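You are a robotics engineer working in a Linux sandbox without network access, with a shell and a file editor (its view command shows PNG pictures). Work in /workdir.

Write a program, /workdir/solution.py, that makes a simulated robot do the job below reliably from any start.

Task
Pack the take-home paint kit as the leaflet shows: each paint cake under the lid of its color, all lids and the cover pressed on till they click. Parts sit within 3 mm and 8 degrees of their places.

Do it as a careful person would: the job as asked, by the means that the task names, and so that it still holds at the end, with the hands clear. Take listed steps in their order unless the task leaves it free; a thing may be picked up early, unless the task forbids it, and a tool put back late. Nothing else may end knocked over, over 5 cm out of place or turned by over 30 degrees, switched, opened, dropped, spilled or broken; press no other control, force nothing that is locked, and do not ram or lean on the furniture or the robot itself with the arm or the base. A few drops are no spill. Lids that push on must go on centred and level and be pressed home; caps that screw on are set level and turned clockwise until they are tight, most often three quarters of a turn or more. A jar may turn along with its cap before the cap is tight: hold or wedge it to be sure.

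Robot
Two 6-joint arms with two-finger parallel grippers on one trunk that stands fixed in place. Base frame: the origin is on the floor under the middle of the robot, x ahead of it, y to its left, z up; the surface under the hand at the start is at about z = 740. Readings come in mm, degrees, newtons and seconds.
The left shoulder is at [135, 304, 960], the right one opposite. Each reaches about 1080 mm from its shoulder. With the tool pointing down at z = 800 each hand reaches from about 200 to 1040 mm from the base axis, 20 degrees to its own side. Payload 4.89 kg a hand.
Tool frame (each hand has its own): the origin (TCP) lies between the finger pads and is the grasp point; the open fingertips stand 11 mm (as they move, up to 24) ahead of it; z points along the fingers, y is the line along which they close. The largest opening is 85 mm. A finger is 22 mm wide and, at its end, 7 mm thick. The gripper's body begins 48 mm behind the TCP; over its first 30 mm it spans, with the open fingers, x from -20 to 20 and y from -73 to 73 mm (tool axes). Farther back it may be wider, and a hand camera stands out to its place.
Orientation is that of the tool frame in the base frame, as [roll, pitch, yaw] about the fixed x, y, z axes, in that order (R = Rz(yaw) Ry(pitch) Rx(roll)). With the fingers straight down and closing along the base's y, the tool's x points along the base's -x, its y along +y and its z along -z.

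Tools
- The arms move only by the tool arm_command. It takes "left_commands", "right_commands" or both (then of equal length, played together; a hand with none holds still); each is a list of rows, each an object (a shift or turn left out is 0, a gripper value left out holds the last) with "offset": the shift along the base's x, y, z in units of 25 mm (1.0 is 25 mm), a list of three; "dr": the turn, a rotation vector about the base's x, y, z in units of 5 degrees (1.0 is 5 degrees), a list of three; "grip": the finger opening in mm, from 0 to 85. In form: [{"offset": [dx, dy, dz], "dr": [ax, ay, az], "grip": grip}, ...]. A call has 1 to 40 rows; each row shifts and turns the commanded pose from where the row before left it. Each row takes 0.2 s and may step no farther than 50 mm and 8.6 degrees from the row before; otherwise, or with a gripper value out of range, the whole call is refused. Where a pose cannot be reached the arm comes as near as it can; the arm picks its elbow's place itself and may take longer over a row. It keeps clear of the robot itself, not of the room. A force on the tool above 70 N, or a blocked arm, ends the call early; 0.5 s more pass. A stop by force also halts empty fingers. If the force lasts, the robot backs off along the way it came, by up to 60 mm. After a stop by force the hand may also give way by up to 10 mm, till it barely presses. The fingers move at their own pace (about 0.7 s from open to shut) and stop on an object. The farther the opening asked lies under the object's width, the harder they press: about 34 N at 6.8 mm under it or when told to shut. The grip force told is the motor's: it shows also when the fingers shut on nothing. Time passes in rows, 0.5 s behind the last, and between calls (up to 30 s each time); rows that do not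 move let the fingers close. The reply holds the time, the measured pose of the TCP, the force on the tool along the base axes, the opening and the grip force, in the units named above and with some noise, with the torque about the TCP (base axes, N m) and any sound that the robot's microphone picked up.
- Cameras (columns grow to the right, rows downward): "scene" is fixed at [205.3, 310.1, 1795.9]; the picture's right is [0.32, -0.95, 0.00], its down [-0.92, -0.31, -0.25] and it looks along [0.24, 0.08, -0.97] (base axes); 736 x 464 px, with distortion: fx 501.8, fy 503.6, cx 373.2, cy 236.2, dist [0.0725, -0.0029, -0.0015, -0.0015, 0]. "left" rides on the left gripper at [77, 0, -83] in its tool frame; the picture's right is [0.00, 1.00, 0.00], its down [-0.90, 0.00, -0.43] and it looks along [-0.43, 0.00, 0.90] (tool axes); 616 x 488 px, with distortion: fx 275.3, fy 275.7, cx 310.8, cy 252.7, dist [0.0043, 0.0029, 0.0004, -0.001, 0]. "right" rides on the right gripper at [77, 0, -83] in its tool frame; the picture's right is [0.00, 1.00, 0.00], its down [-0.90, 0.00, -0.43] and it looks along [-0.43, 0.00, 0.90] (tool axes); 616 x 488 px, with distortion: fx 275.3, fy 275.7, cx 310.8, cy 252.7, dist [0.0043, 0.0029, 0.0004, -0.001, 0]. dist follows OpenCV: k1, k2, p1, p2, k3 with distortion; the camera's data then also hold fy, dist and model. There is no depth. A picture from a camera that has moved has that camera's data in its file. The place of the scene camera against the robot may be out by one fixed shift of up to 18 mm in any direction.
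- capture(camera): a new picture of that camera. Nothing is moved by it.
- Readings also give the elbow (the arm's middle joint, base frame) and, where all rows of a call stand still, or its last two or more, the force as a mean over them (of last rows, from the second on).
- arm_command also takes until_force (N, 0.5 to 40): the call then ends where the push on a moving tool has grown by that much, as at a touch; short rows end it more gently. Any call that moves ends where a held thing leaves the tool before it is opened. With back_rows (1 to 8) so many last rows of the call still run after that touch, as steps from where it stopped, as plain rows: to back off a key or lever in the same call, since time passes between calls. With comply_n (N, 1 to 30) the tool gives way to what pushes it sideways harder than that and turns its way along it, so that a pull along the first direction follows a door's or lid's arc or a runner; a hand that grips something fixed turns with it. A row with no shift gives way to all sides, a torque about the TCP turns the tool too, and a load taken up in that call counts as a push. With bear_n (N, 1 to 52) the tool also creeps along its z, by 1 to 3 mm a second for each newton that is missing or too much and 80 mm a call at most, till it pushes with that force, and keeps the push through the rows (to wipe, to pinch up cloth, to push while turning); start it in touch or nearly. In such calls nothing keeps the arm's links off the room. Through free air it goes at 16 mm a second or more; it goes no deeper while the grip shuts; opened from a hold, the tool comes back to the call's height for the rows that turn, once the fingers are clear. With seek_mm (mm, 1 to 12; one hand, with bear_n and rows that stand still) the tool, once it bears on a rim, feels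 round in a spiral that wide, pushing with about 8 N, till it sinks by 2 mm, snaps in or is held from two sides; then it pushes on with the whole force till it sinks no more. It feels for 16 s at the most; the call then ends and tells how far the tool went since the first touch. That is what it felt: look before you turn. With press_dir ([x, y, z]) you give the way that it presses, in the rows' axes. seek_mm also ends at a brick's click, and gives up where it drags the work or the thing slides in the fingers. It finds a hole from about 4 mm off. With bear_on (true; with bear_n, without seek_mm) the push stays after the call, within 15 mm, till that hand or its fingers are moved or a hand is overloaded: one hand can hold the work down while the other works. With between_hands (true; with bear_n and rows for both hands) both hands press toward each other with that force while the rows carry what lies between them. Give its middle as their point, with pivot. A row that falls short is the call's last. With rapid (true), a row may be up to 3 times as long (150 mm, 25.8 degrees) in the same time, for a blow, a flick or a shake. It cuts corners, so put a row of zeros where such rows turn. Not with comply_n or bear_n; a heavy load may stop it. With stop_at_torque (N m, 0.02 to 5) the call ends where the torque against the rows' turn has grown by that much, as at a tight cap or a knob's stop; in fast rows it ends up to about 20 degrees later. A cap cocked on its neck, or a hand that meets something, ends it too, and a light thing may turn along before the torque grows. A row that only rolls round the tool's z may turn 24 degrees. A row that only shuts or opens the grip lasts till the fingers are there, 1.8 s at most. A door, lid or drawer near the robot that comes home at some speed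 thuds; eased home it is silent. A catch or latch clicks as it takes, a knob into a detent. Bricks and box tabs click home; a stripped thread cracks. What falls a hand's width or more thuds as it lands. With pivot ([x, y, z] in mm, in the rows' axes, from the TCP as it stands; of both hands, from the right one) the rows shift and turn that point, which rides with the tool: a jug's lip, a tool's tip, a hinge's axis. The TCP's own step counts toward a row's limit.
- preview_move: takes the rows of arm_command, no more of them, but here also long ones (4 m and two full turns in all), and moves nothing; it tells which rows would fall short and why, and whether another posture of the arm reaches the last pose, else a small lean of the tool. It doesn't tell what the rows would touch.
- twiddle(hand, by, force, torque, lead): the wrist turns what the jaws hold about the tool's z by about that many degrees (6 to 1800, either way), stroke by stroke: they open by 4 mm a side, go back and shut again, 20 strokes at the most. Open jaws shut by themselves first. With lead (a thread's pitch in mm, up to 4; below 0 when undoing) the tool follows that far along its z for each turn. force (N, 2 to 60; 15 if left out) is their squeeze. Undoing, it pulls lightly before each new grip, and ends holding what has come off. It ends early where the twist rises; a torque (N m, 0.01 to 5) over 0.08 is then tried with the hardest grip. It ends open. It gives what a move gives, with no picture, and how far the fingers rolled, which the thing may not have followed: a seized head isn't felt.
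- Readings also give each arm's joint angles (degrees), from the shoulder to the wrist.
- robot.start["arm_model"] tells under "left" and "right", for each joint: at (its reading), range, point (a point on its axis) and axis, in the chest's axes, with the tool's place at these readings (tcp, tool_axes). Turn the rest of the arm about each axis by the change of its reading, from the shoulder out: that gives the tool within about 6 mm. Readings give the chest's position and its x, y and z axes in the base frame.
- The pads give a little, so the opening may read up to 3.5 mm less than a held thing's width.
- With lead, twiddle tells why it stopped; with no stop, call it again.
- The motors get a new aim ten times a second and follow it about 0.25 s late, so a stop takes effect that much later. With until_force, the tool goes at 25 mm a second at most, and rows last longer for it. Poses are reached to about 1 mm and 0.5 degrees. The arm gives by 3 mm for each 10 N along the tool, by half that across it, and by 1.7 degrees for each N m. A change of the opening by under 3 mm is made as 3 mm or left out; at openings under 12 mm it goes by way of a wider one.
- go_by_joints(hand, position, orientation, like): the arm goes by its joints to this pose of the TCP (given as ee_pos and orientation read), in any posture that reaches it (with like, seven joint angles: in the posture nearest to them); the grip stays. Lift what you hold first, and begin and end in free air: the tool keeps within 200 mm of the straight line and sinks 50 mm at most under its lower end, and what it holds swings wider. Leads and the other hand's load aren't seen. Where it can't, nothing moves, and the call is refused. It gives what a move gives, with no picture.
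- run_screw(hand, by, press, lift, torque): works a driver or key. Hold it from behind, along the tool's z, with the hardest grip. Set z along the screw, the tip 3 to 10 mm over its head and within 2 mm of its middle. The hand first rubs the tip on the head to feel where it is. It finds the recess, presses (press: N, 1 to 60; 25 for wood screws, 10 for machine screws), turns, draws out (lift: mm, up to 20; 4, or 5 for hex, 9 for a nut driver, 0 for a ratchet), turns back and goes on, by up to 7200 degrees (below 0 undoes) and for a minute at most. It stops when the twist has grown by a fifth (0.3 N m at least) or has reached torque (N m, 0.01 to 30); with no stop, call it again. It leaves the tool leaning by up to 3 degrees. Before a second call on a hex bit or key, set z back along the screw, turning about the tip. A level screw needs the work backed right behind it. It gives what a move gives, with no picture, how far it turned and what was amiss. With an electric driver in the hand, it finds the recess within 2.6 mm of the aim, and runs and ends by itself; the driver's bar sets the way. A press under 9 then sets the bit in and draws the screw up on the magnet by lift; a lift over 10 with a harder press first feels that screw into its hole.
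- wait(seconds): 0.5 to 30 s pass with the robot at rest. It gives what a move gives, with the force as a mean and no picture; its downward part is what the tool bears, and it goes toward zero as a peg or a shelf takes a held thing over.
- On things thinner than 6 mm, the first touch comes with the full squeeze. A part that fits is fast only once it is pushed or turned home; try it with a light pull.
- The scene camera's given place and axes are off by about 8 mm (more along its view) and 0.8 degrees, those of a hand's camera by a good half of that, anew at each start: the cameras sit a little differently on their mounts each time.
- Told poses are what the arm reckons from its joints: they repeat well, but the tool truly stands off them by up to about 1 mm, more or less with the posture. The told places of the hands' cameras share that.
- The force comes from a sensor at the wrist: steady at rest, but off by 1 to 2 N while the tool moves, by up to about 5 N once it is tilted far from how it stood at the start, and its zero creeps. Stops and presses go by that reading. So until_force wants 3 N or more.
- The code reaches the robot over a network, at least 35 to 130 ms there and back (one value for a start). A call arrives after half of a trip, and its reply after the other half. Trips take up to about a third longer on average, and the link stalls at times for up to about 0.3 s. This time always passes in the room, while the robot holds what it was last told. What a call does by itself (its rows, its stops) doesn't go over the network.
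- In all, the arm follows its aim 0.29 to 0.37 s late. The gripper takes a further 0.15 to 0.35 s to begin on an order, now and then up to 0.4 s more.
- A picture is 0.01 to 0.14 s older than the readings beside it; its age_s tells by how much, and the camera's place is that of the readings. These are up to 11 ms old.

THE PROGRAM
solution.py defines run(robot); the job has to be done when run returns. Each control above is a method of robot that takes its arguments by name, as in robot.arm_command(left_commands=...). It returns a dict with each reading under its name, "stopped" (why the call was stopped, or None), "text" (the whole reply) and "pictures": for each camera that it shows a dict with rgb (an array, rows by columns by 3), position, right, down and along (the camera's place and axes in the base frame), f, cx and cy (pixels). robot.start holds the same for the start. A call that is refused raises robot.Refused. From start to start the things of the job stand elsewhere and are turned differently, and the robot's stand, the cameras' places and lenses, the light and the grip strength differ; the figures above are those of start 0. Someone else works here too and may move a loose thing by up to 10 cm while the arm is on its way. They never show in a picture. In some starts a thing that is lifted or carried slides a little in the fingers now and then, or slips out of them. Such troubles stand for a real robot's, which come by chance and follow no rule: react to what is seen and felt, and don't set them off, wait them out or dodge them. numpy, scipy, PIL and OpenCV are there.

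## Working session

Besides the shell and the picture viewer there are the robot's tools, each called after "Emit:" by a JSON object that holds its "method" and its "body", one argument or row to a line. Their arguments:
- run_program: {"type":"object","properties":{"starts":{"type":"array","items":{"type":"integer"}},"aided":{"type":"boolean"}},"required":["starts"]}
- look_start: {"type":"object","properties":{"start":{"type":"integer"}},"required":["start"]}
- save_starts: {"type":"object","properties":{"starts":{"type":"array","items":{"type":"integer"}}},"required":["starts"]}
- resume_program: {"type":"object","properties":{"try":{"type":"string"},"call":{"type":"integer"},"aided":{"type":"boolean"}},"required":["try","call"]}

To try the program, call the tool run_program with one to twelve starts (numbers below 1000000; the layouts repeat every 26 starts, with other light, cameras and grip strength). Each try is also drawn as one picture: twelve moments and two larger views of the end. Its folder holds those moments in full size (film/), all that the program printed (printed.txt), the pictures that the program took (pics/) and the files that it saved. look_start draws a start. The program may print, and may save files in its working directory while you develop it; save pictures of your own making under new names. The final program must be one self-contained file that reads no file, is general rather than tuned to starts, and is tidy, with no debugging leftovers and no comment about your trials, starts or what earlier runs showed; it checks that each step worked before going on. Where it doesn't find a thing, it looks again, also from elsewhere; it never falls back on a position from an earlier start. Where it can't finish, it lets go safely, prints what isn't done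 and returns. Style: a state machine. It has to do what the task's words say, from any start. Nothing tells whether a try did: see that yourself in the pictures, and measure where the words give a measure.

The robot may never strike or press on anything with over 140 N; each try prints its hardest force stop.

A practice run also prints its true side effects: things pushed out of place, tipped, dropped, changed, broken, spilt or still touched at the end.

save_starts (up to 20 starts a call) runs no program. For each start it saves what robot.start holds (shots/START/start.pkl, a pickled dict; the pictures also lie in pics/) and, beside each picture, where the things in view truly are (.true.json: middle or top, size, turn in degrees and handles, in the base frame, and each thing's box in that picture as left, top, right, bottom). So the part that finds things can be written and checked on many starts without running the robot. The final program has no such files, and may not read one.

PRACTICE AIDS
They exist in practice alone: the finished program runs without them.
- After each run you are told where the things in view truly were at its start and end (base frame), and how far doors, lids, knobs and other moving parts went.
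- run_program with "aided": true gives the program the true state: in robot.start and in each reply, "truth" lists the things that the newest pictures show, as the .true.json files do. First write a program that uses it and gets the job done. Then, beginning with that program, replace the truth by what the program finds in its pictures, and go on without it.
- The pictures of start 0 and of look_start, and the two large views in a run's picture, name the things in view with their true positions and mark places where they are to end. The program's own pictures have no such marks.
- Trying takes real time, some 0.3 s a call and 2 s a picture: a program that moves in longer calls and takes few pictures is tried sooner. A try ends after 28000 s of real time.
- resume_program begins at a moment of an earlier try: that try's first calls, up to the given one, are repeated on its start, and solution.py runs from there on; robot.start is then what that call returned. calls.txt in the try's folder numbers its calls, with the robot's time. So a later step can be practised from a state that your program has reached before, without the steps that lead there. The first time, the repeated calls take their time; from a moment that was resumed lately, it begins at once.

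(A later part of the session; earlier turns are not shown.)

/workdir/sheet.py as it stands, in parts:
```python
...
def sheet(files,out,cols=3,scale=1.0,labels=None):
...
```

View /workdir/v/a.png

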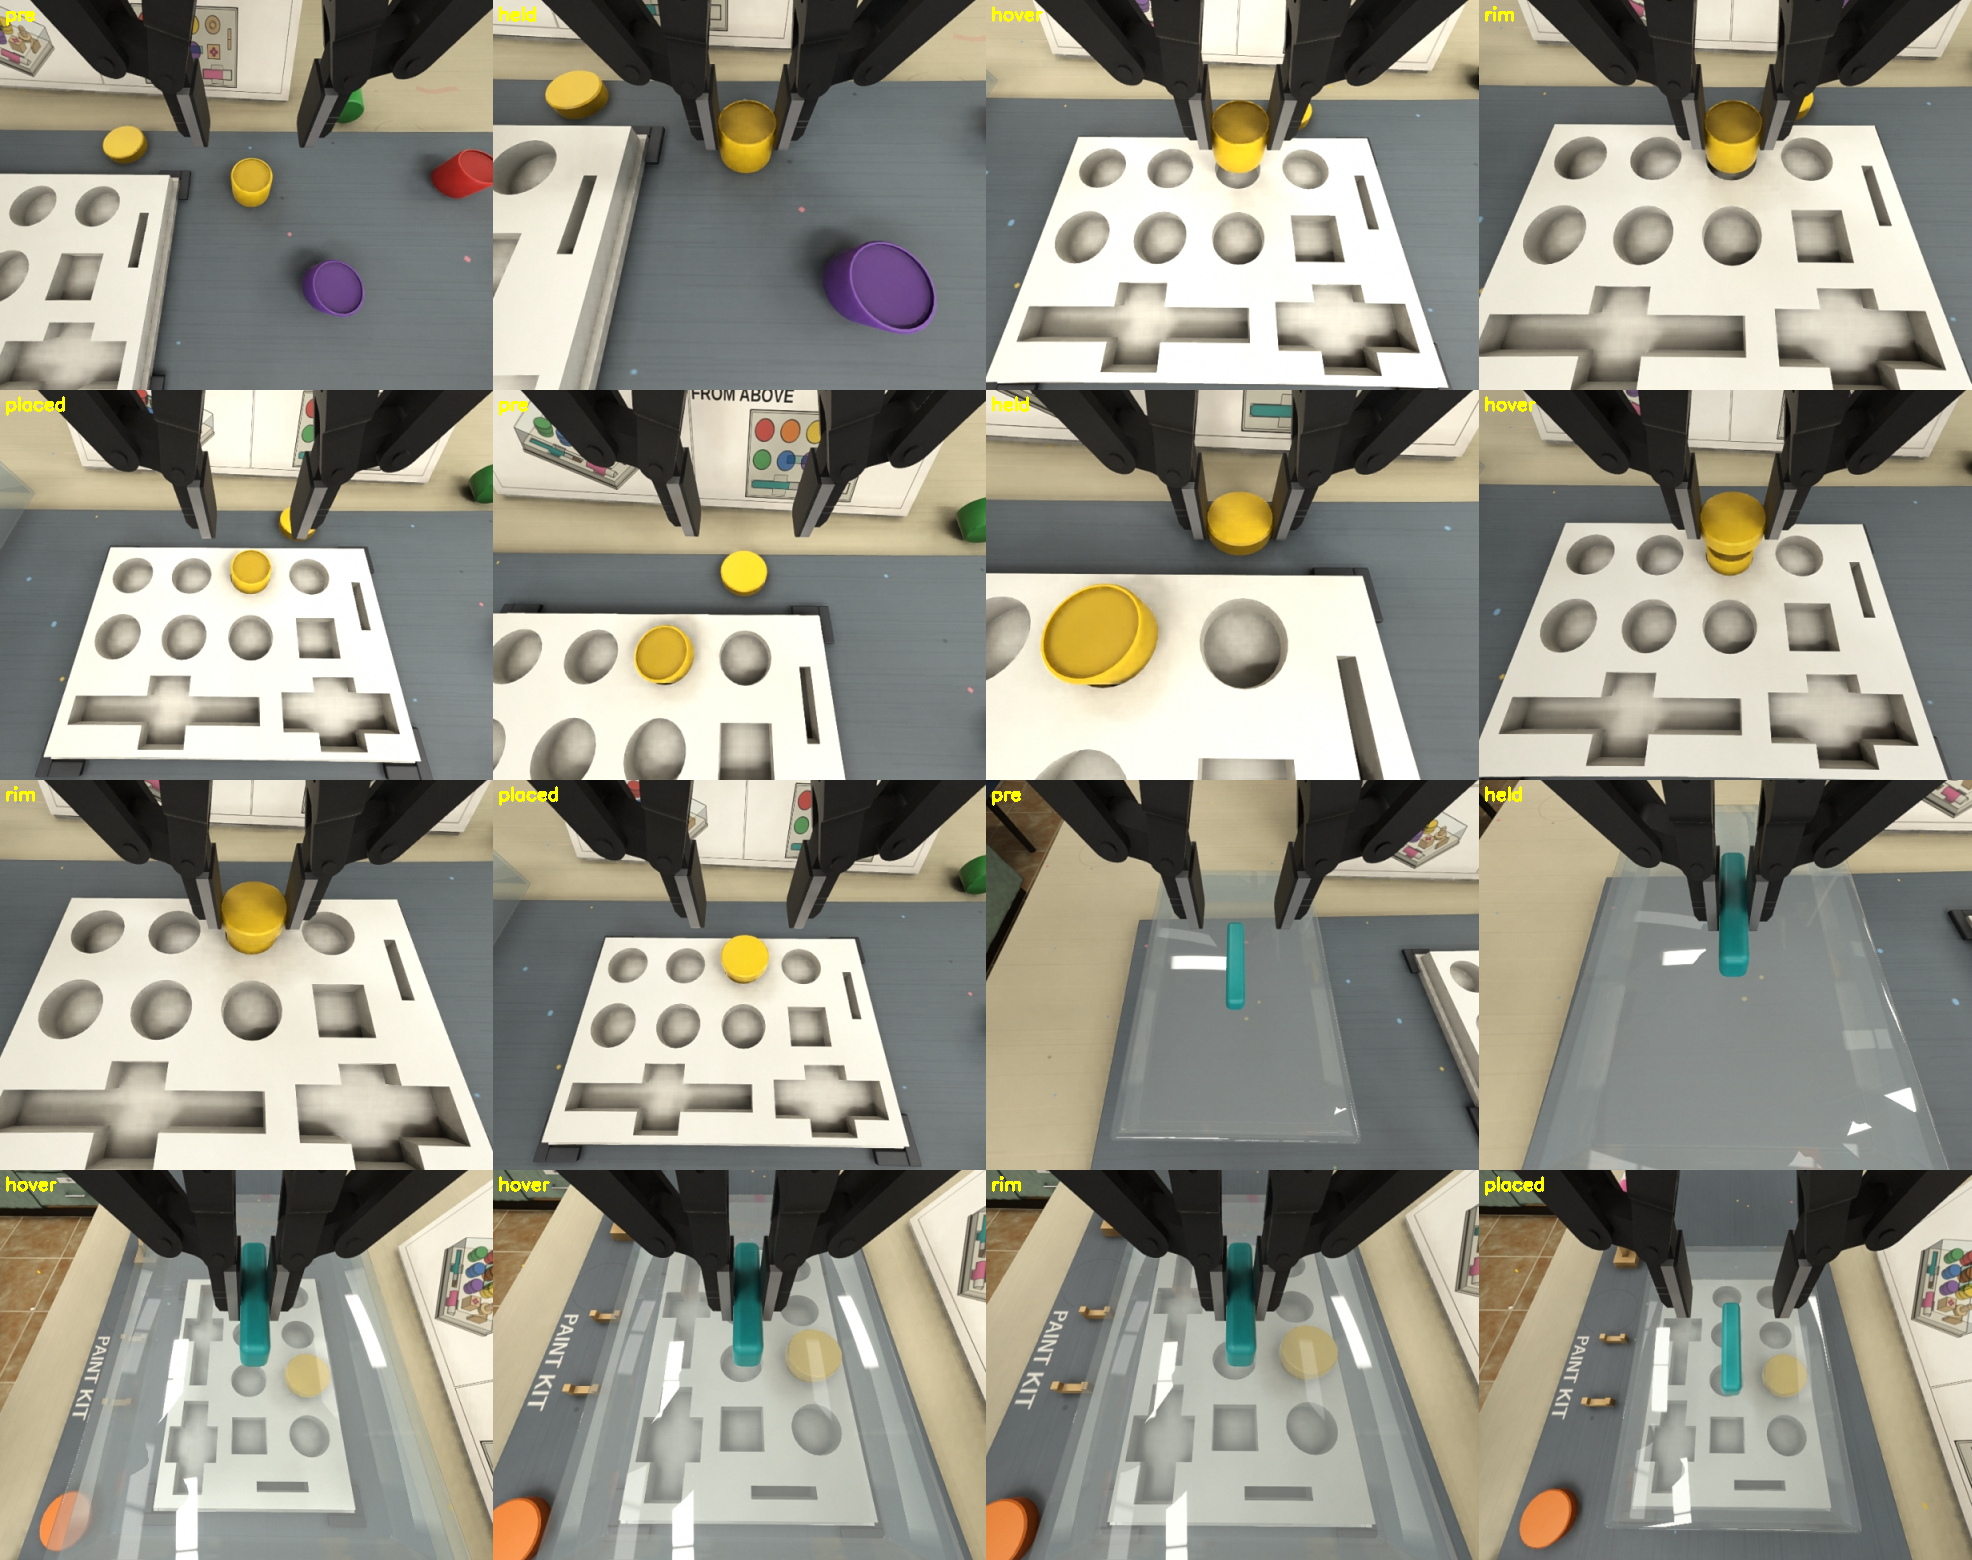

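```bash
cd /workdir; ls -la; cat xlib.py; cat dev.py; cat kin_t.py; cat solution.py; cat sheet.py
```

```text
total 76
drwxr-xr-x  8 agent agent 4096 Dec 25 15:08 .
drwxr-xr-x 22 root  root  4096 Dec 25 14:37 ..
drwxr-xr-x  2 agent agent 4096 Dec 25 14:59 __pycache__
-rw-r--r--  1 agent agent  576 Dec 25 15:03 cal0.npy
-rw-r--r--  1 agent agent 2324 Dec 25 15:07 dev.py
-rw-r--r--  1 agent agent  969 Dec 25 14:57 kin_t.py
drwxr-xr-x  2 agent agent 4096 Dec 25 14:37 pics
drwxr-xr-x  6 agent agent 4096 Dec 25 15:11 runs
-rw-r--r--  1 agent agent  612 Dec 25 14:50 sheet.py
drwxr-xr-x 28 agent agent 4096 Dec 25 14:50 shots
-rw-r--r--  1 agent agent 2712 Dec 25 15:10 solution.py
drwxr-xr-x  3 agent agent 4096 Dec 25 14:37 start0
-rw-r--r--  1 agent agent 1113 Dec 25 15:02 t1.py
-rw-r--r--  1 agent agent 4150 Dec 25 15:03 t2.py
-rw-r--r--  1 agent agent  662 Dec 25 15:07 t3.py
-rw-r--r--  1 agent agent 1254 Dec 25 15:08 t4.py
drwxr-xr-x  2 agent agent 4096 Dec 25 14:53 v
-rw-r--r--  1 agent agent 2043 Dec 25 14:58 xlib.py
import numpy as np, time, pickle
from scipy.spatial.transform import Rotation as Rot
def Rof(o): return Rot.from_euler('xyz',o,degrees=True).as_matrix()
DOWN=np.diag([-1.,1,-1])
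def Rz(a): return Rot.from_euler('z',a,degrees=True).as_matrix()
def Ry(a): return Rot.from_euler('y',a,degrees=True).as_matrix()
def Rx(a): return Rot.from_euler('x',a,degrees=True).as_matrix()
class X:
    def __init__(s,robot):
        s.robot=robot; s.r=robot.start; s.pics=[]
        s.cmd={h:(np.array(s.r[h+'_ee_pos']),Rof(s.r[h+'_orientation'])) for h in('left','right')}
    def move(s,p,R=None,grip=None,hand='left',step=40,still=0,**kw):
        p0,R0=s.cmd[hand]
        if R is None:R=R0
        d=np.array(p,float)-p0; w=Rot.from_matrix(R@R0.T).as_rotvec(degrees=True)
        n=int(max(1,np.ceil(np.linalg.norm(d)/step),np.ceil(np.linalg.norm(w)/8)))
        rows=[dict(offset=list(d/n/25),dr=list(w/n/5)) for i in range(n)]+[dict(offset=[0,0,0])]*still
        if grip is not None: rows[0]['grip']=grip
        t=time.time()
        r=s.robot.arm_command(**{hand+'_commands':rows},**kw); s.r=r
        s.cmd[hand]=(np.array(p,float),R)
        e=np.array(r[hand+'_ee_pos'])-p; er=Rot.from_matrix(Rof(r[hand+'_orientation'])@R.T).as_rotvec(degrees=True)
        print('move',hand,np.round(p,1),'err',e.round(1),er.round(1),'t',r['t'],'F',r[hand+'_wrist_force'],'open',r[hand+'_opening'],r['stopped'],'real %.1f'%(time.time()-t),[l for l in r['text'].split('\n') if not l.startswith(('left','right','chest','t:'))])
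        if r['stopped']: s.sync(hand)
        return r
    def sync(s,hand='left'): s.cmd[hand]=(np.array(s.r[hand+'_ee_pos']),Rof(s.r[hand+'_orientation']))
    def rel(s,d,hand='left',**kw): return s.move(s.cmd[hand][0]+d,hand=hand,**kw)
    def shot(s,cam='left',tag=''):
        r=s.robot.capture(camera=cam); p=dict(r['pictures'][cam]); p['tag']=tag; p['cam']=cam
        p['read']={k:v for k,v in s.r.items() if k not in('pictures',)}
        s.pics.append(p); return p
    def save(s): pickle.dump(s.pics,open('pics.pkl','wb'))
import json,pickle,numpy as np,cv2
from sheet import sheet
def load_pic(path):
    d=json.load(open(path+'.json')); d={k:(np.array(v) if isinstance(v,list) else v) for k,v in d.items()}
    d['rgb']=cv2.imread(path+'.png')[:,:,::-1].copy(); return d
def start(s): return pickle.load(open(f'shots/{s}/start.pkl','rb'))
def truth(s):
    T={}
    for c in ['scene','left','right']:
        for t in json.load(open(f'shots/{s}/pics/000_{c}.true.json'))['things']:
            T[(t['name'],tuple(t['centre']))]=t
    return list(T.values())
def proj(p,X):
    R=np.array([p['right'],p['down'],p['along']]); c=(X-p['position'])@R.T
    x=c[...,0]/c[...,2]; y=c[...,1]/c[...,2]; k1,k2,p1,p2,k3=p['dist']; r2=x*x+y*y
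    s=1+k1*r2+k2*r2*r2+k3*r2**3
    return np.stack([p['f']*(x*s+2*p1*x*y+p2*(r2+2*x*x))+p['cx'],p['fy']*(y*s+p1*(r2+2*y*y)+2*p2*x*y)+p['cy']],-1)
def ortho(p,x0,x1,y0,y1,z,res):
    xs=np.arange(x1,x0,-res); ys=np.arange(y1,y0,-res)
    X=np.stack(list(np.meshgrid(xs,ys,indexing='ij'))+[np.full((len(xs),len(ys)),z)],-1)
    uv=proj(p,X).astype(np.float32)
    return cv2.remap(p['rgb'],uv[...,0],uv[...,1],cv2.INTER_CUBIC)
from scipy.spatial.transform import Rotation as Rot
def corr(p,c):
    A=np.array([p['right'],p['down'],p['along']]); q=dict(p); q['position']=p['position']+c[:3]@A
    A=Rot.from_rotvec(c[3:6],degrees=True).as_matrix()@A; q['right'],q['down'],q['along']=A
    return q
def plane(p,o,u,v,ur,vr,res,grid=10,gamma=0.8):
    a=np.arange(ur[0],ur[1],res); b=np.arange(vr[1],vr[0],-res); B,A=np.meshgrid(b,a,indexing='ij')
    X=np.array(o)+A[...,None]*np.array(u)+B[...,None]*np.array(v)
    uv=proj(p,X).astype(np.float32); im=cv2.remap(p['rgb'],uv[...,0],uv[...,1],cv2.INTER_CUBIC)[:,:,::-1]
    im=(255*(im/255.)**gamma).astype(np.uint8).copy(); ov=im.copy()
    for t in range(int(np.ceil(ur[0]/grid)*grid),int(ur[1]),grid):
        c=int((t-ur[0])/res); cv2.line(ov,(c,0),(c,len(b)),(0,0,255),1); cv2.putText(im,str(t),(c-10,12),0,0.36,(255,255,0),1);cv2.putText(ov,str(t),(c-10,12),0,0.36,(255,255,0),1)
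    for t in range(int(np.ceil(vr[0]/grid)*grid),int(vr[1]),grid):
        c=int((vr[1]-t)/res); cv2.line(ov,(0,c),(len(a),c),(0,0,255),1); cv2.putText(im,str(t),(0,c),0,0.36,(255,255,0),1);cv2.putText(ov,str(t),(0,c),0,0.36,(255,255,0),1)
    return cv2.addWeighted(im,.7,ov,.3,0)
from dev import *
from scipy.spatial.transform import Rotation as Rot
def fk(q,s):
    q1,q2,_,q4,q5,q6,q7=np.radians(q)
    psi=-q1; u=np.array([np.cos(psi),np.sin(psi),0]); v=np.array([-np.sin(psi),np.cos(psi),0]); z=np.array([0,0,1.])
    d=lambda a:u*np.sin(a)+z*np.cos(a)
    al=q2+q4-q5+np.pi/2; w=d(al); n=d(al+np.pi/2); de=q6-np.pi/2
    t=n*np.cos(de)+v*np.sin(de)
    C=np.array([60,420,960.])+425*d(q2)+392*d(q2+q4)-134*v+100*w
    m=np.cross(t,w)
    x=-w*np.cos(q7)+m*np.sin(q7)
    p=C+242*t
    M=np.array([1,s,1])
    return p*M,x*M,t*M
for s in range(26):
    d=start(s)
    for h,sg in(('left',1),('right',-1)):
        q=d[h+'_joint angles']; p,x,t=fk(q,sg); R=Rot.from_euler('xyz',d[h+'_orientation'],degrees=True).as_matrix()
        print(s,h,q,np.round(p-d[h+'_ee_pos'],1),np.round(x-R[:,0],3),np.round(t-R[:,2],3), d['arm_model'][h]['range']==start(0)['arm_model'][h]['range'],d['arm_model'][h]['point'][0]) if h=='left' or s<4 or q[5]<0 else 0
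import sys; sys.path.insert(0,'/workdir')
from xlib import *
def run(robot):
    x=X(robot)
    def rows(steps,**kw):
        r=robot.arm_command(left_commands=[dict(offset=list(np.array(s)/25.)) for s in steps],**kw); x.r=r
        x.cmd['left']=(x.cmd['left'][0]+np.sum(steps,0),x.cmd['left'][1])
        print('rows',x.cmd['left'][0].round(2),(np.array(r['left_ee_pos'])-x.cmd['left'][0]).round(2),r['left_joint angles'])
    x.move([950,300,1150],Ry(-30)@DOWN) if 0 else 0
    x.move([600,-0+100,900],DOWN,hand='left') if 0 else 0
    x.move([450,-350,1100],DOWN,hand='right')
    x.move([690,-120,860],DOWN,still=1)
    for i in range(8): rows([[3,3,3],[3,3,3],[-3,-3,-3],[-3+.14,-3+.2,-3]])
    for i in range(5): rows([[-3,-3,3],[-3,-3,3],[3,3,-3],[3+.14,3+.2,-3]])
    for i in range(5): rows([[.14,.2,-2]]*2)
    x.move([520,200,830],DOWN,grip=0); x.sync()
    for g in(0,37,85):
        x.move([520,200,790],grip=g,still=3); x.move([520,200,755],step=2,until_force=4)
    x.move([574,316,850],grip=50,still=1); x.shot(tag='pre')
    x.move([574,316,791.5]); x.rel([0,0,0],grip=0,still=4); x.shot(tag='held')
    x.rel([0,0,50]); W=np.array([505.3+46.8,495-12,0])
    x.move(W+[0,0,830],still=1); x.shot(tag='hover')
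    for d in([0,0],[.8,0],[0,-.8],[1.4,0],[0,1.4],[-2.2,0]):
        x.move(W+[*d,815],step=5,still=1); x.move(W+[*d,785],step=1.5,until_force=6); 
        x.move(W+[*d,825])
    x.move(W+[2.2,1.2,812],step=5); x.shot(tag='rim')
    r=x.rel([0,0,0],still=3,bear_n=12,seek_mm=4); print(r['text']); x.sync()
    x.rel([0,0,0],grip=42,still=3); x.rel([0,0,60]); x.shot(tag='placed')
    x.move([619,435,840],grip=52,still=1); x.shot(tag='pre')
    x.move([619,435,776.5]); x.rel([0,0,0],grip=0,still=4); x.shot(tag='held')
    x.rel([0,0,50]); x.move(W+[0,0,825],still=1); x.shot(tag='hover')
    x.move(W+[0,0,812],step=5); x.move(W+[0,0,790],step=1,until_force=5); x.shot(tag='rim')
    for i in range(10):
        r=x.rel([0,0,-1],still=2)
        if r['left_wrist_force'][2]>35: break
    print(r['text'])
    x.sync(); x.rel([0,0,0],grip=46,still=3); x.rel([0,0,60]); x.shot(tag='placed')
    x.move([500,600,900]); x.move([555,803,890],Rz(-1.5)@DOWN,grip=40,still=1); x.shot(tag='pre')
    x.move([555,803,827]); x.rel([0,0,0],grip=0,still=4); x.shot(tag='held')
    x.rel([0,0,70]); x.move([505.3,495,890],Rz(90)@DOWN,still=1); x.shot(tag='hover')
    x.move([505.3,495,850],step=10,still=1); x.shot(tag='hover')
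    x.move([505.3,495,820],step=1,until_force=5); x.shot(tag='rim')
    for i in range(14):
        r=x.rel([0,0,-1],still=2)
        if r['left_wrist_force'][2]>45: break
    x.sync(); x.rel([0,0,0],grip=46,still=3); x.rel([0,0,60]); x.shot(tag='placed')
    x.save()
import sys,cv2,numpy as np
def sheet(files,out,cols=3,scale=1.0,labels=None):
    ims=[cv2.imread(f) if isinstance(f,str) else f for f in files]
    ims=[cv2.resize(i,None,fx=scale,fy=scale,interpolation=cv2.INTER_CUBIC if scale>1 else cv2.INTER_AREA) for i in ims]
    h=max(i.shape[0] for i in ims); w=max(i.shape[1] for i in ims)
    rows=(len(ims)+cols-1)//cols
    S=np.zeros((rows*h,cols*w,3),np.uint8)
    for k,i in enumerate(ims):
        if labels: cv2.putText(i,str(labels[k]),(5,20),0,0.6,(0,255,255),2)
        S[k//cols*h:k//cols*h+i.shape[0],k%cols*w:k%cols*w+i.shape[1]]=i
    cv2.imwrite(out,S)
```

```bash
cd /workdir; cat t2.py; ls runs/*; ls v | head -80; cat shots/3/pics/000_scene.true.json | head -60
```

```text
from dev import *
from xlib import Rof,Rot,Rz
from scipy.optimize import least_squares
from scipy.ndimage import map_coordinates
P=[p for p in pickle.load(open('runs/005_start0/pics.pkl','rb')) if p['tag']=='cal']
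def corr(p,c):
    A=np.array([p['right'],p['down'],p['along']]); q=dict(p); q['position']=p['position']+c[:3]@A
    A=Rot.from_rotvec(c[3:6],degrees=True).as_matrix()@A; q['right'],q['down'],q['along']=A
    q['f']=p['f']*(1+c[6]/100);q['fy']=p['fy']*(1+c[6]/100); q['cx']=p['cx']+c[7]; q['cy']=p['cy']+c[8]
    return q
f=lambda col,row:((440-row)*.202,(655-col)*.202)
sh=dict(hx=75.5,hy=114.5,r=16.7)
for i,(c,r) in enumerate([(221,200),(468,202),(716,204),(964,206),(219,452),(466,454),(713,456)]):
    sh['wx%d'%i],sh['wy%d'%i]=f(c,r); 
for n,(c,r,a,b) in dict(sq=(961,459,14.7,14.7),ho=(1150,335,19.7,3.6),br=(434,691,8.1,61.5),bx=(433,691,20.5,14),st=(994,697,11.1,36.4),sx=(994,697,20.5,14)).items():
    sh[n+'x'],sh[n+'y']=f(c,r); sh[n+'a']=a; sh[n+'b']=b
keys=list(sh)
def model(v):
    s=dict(zip(keys,v)); Q=[];N=[]
    def rect(x,y,a,b,sg,ts=np.linspace(-.8,.8,7),tb=None):
        tb=ts if tb is None else tb
        for e in(-1,1):
            for t in ts: Q.append((x+e*a,y+t*b));N.append((sg*e,0))
            for t in tb: Q.append((x+t*a,y+e*b));N.append((0,sg*e))
    rect(0,0,s['hx'],s['hy'],1,np.linspace(-.9,.9,15))
    for i in range(7):
        for a in np.arange(24)/24*2*np.pi: Q.append((s['wx%d'%i]+s['r']*np.cos(a),s['wy%d'%i]+s['r']*np.sin(a)));N.append((-np.cos(a),-np.sin(a)))
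    g=lambda n:(s[n+'x'],s[n+'y'],s[n+'a'],s[n+'b'])
    rect(*g('sq'),-1);rect(*g('ho'),-1,np.array([0.]),np.linspace(-.8,.8,7))
    rect(*g('br'),-1,np.array([-.9,-.7,-.5,-.35,.35,.5,.7,.9]),np.array([-.5,0,.5]));rect(*g('st'),-1,np.array([-.9,-.7,-.5,.5,.7,.9]),np.array([-.5,0,.5]))
    for n in('bx','sx'): rect(*g(n),-1,np.array([-.6,0,.6]),np.array([-.85,-.7,.7,.85]))
    return np.c_[Q,np.zeros(len(Q))],np.c_[N,np.zeros(len(N))]
def world(T,Q): return Q@Rot.from_euler('xyz',[T[4],T[5],T[3]],degrees=True).as_matrix().T+T[:3]
x=np.r_[489,489,770,-.5,0,0,np.zeros(9),list(sh.values())]
G=[(p['rgb'].astype(np.float32).mean(2)) for p in P]
def measure(x,w):
    Q,N=model(x[15:]);M=[]
    for p,g in zip(P,G):
        q=corr(p,x[6:15]); uv=proj(q,world(x,Q)); T=np.c_[-N[:,1],N[:,0],N[:,2]]
        t=proj(q,world(x,Q+.1*T))-uv; t/=np.linalg.norm(t,axis=1)[:,None]; n=np.c_[-t[:,1],t[:,0]]
        n*=np.sign(((proj(q,world(x,Q+.1*N))-uv)*n).sum(1))[:,None]
        s=np.arange(-w-1,w+1.01,.25); S=uv[:,None]+s[:,None]*n[:,None]
        pr=sum(map_coordinates(g,[(S+k*t[:,None])[...,1],(S+k*t[:,None])[...,0]],order=3,mode='nearest') for k in(-.7,0,.7))/3
        d=pr[:,:-4]-pr[:,4:]; sc=s[2:-2]; bright=pr[:,:-4]>0.7*np.percentile(g,95); k=np.clip((d*bright).argmax(1),1,len(sc)-2); i=np.arange(len(k))
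        a,b,c=d[i,k-1],d[i,k],d[i,k+1]; o=sc[k]+.25*np.clip(.5*(a-c)/(a-2*b+c-1e-9),-1,1)
        ok=(b>12)&(uv.min(1)>5)&(uv[:,0]<610)&(uv[:,1]<482)&~((uv[:,1]>310)&(abs(uv[:,0]-310)>90))
        M.append((ok,(uv+o[:,None]*n)[ok],n[ok]))
    return M
def res(x,M,pv=None):
    Q,N=model(x[15:]);W=world(x,Q)
    return np.concatenate([((proj(corr(p,x[6:15]),W[ok]+(0 if pv is None else pv[i]))-e)*n).sum(1) for i,(p,(ok,e,n)) in enumerate(zip(P,M))])
def solve(x,free,w):
    M=measure(x,w)
    def fun(v):
        y=x.copy();y[free]=v;return res(y,M)
    r=least_squares(fun,x[free],loss='soft_l1',f_scale=.3);y=x.copy();y[free]=r.x
    print(len(r.fun),np.median(abs(r.fun)),y[:15].round(2));return y,M
for w in(16,10,5,3): x,M=solve(x,[0,1,2,3,6,7,8,9,10,11],w)
for w in(2,2): x,M=solve(x,[0,1,2,4,5,6,7,8,9,10,11]+list(range(15,len(x)))+[3],w)
print({k:round(v,2) for k,v in zip(keys,x[15:].tolist())})
y,M=solve(x,list(range(len(x))),2)
print({k:round(v,2) for k,v in zip(keys,y[15:].tolist())})
r=least_squares(lambda v:res(x,M,v.reshape(-1,3)),np.zeros(3*len(P)),loss='soft_l1',f_scale=.3);print(np.median(abs(r.fun)),r.x.reshape(-1,3).round(2))
for p in P:
    R=Rof(p['read']['left_orientation']);print(((p['position']-p['read']['left_ee_pos'])@R).round(2),(p['along']@R).round(4))
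np.save('cal0.npy',x)
runs/002_start1:
pics

runs/004_start0:
calls.txt
film
film.png
pics
printed.txt
solution.py

runs/005_start0:
calls.txt
film
film.png
pics
pics.pkl
printed.txt
solution.py

runs/006_start0:
calls.txt
film
film.png
pics
pics.pkl
printed.txt
solution.py
a.png
b.png
c.png
leaf.png
sc0.png
sc1.png
sc2.png
{"time_s": 0.0, "things": [{"name": "paint cake", "centre": [547.0, -280.0, 756.0], "size": [32.0, 32.0, 28.0], "yaw": 134.0, "tilt": 90, "foot_top_z": [737.0, 775.0], "box": [561, 302, 584, 325]}, {"name": "paint cake", "centre": [503.0, -145.0, 766.0], "size": [32.0, 32.0, 28.0], "yaw": 46.0, "tilt": 0, "foot_top_z": [752.0, 780.0], "box": [505, 348, 526, 367]}, {"name": "paint cake", "centre": [627.0, -54.0, 766.0], "size": [32.0, 32.0, 28.0], "yaw": -51.0, "tilt": 0, "foot_top_z": [752.0, 780.0], "box": [436, 297, 455, 317]}, {"name": "paint cake", "centre": [722.0, -304.0, 756.0], "size": [32.0, 32.0, 28.0], "yaw": 50.0, "tilt": 90, "foot_top_z": [737.0, 775.0], "box": [540, 214, 560, 234]}, {"name": "paint cake", "centre": [518.0, 2.0, 759.0], "size": [32.0, 32.0, 28.0], "yaw": -167.0, "tilt": 30, "foot_top_z": [736.0, 783.0], "box": [426, 362, 445, 385]}, {"name": "paint cake", "centre": [709.0, -70.0, 766.0], "size": [32.0, 32.0, 28.0], "yaw": -108.0, "tilt": 0, "foot_top_z": [752.0, 780.0], "box": [430, 253, 449, 273]}, {"name": "paint dauber", "centre": [690.0, 84.0, 771.0], "size": [32.0, 32.0, 39.0], "yaw": 173.0, "tilt": 0, "foot_top_z": [752.0, 791.0], "box": [357, 287, 374, 305]}, {"name": "flower stamp", "centre": [711.0, -162.0, 768.0], "size": [28.0, 28.0, 32.0], "yaw": 91.0, "tilt": 0, "foot_top_z": [752.0, 784.0], "box": [474, 238, 496, 259]}, {"name": "wooden house", "centre": [880.0, 287.0, 772.0], "size": [38.0, 6.0, 40.0], "yaw":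 -135.0, "tilt": 0, "foot_top_z": [752.0, 792.0], "box": [224, 225, 246, 239]}, {"name": "kit brush", "centre": [732.0, 188.0, 759.0], "size": [120.0, 15.0, 15.0], "yaw": 71.0, "tilt": 0, "foot_top_z": [752.0, 767.0], "box": [274, 287, 338, 296]}, {"name": "paste stick", "centre": [878.0, 446.0, 750.0], "size": [70.0, 21.0, 21.0], "yaw": -145.0, "tilt": 2, "foot_top_z": [740.0, 761.0], "box": [137, 244, 172, 275]}, {"name": "paint lid", "centre": [532.0, -207.0, 757.0], "size": [37.0, 37.0, 10.0], "yaw": 44.0, "tilt": 0, "foot_top_z": [752.0, 762.0], "box": [529, 322, 550, 342]}, {"name": "paint lid", "centre": [663.0, -227.0, 757.0], "size": [37.0, 37.0, 10.0], "yaw": 39.0, "tilt": 0, "foot_top_z": [752.0, 762.0], "box": [514, 253, 534, 274]}, {"name": "paint lid", "centre": [657.0, -8.0, 757.0], "size": [37.0, 37.0, 10.0], "yaw": -139.0, "tilt": 0, "foot_top_z": [752.0, 762.0], "box": [406, 289, 427, 309]}, {"name": "paint lid", "centre": [767.0, -217.0, 754.0], "size": [37.0, 37.0, 10.0], "yaw": -84.0, "tilt": 32, "foot_top_z": [736.0, 772.0], "box": [490, 208, 510, 224]}, {"name": "paint lid", "centre": [591.0, -119.0, 757.0], "size": [37.0, 37.0, 10.0], "yaw": -135.0, "tilt": 0, "foot_top_z": [752.0, 762.0], "box": [474, 305, 494, 326]}]}
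```

View /workdir/v/sc0.png

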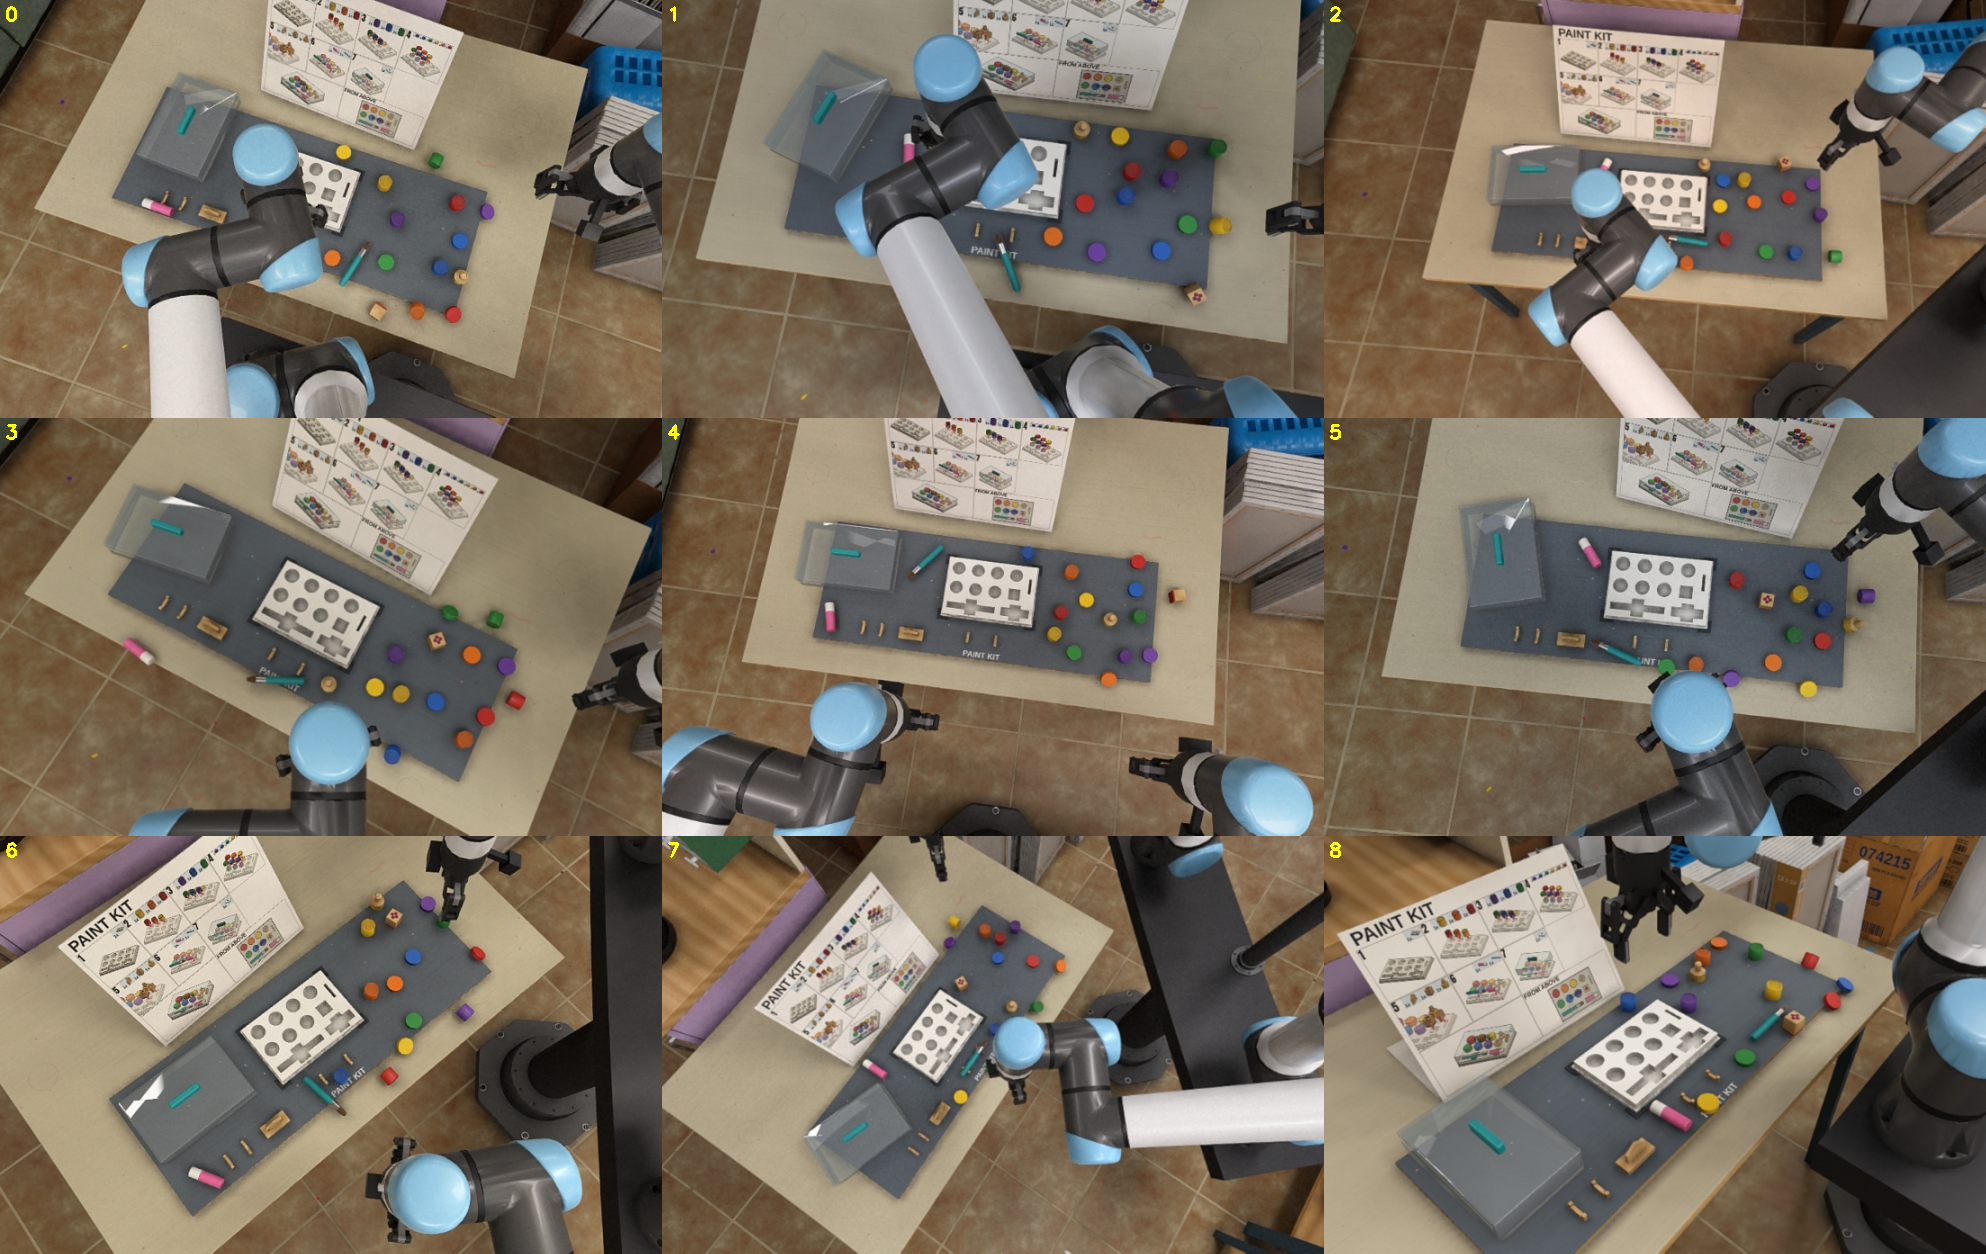

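```bash
cd /workdir; cat runs/006_start0/calls.txt | tail -50 | cut -c1-200; python -c "
from dev import *
P=pickle.load(open('runs/006_start0/pics.pkl','rb'))
sheet([p['rgb'][:,:,::-1].copy() for p in P][:12],'v/a.png',4,0.75,[p['tag'] for p in P])
"
```

```text
64 107.8 s capture
65 109.0 s arm_command
66 110.5 s arm_command
67 110.6 s capture
68 112.0 s arm_command
69 113.9 s arm_command
70 114.0 s capture
71 115.4 s arm_command
72 116.7 s arm_command
73 118.0 s arm_command
74 119.4 s arm_command
75 120.7 s arm_command
76 122.1 s arm_command
77 123.4 s arm_command
78 124.8 s arm_command
79 126.1 s arm_command
80 127.4 s arm_command
81 129.8 s arm_command
82 130.9 s arm_command
83 131.1 s capture
84 132.6 s arm_command
85 134.8 s arm_command
86 134.9 s capture
87 136.0 s arm_command
88 138.4 s arm_command
89 138.5 s capture
90 139.7 s arm_command
91 143.0 s arm_command
92 143.1 s capture
93 144.8 s arm_command
94 145.0 s capture
95 147.3 s arm_command
96 147.5 s capture
97 148.8 s arm_command
98 150.2 s arm_command
99 151.5 s arm_command
100 152.8 s arm_command
101 154.1 s arm_command
102 155.5 s arm_command
103 156.8 s arm_command
104 158.2 s arm_command
105 159.5 s arm_command
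106 160.8 s arm_command
107 162.2 s arm_command
108 163.5 s arm_command
109 164.9 s arm_command
110 166.2 s arm_command
111 169.2 s arm_command
112 170.3 s arm_command
113 170.4 s capture
```

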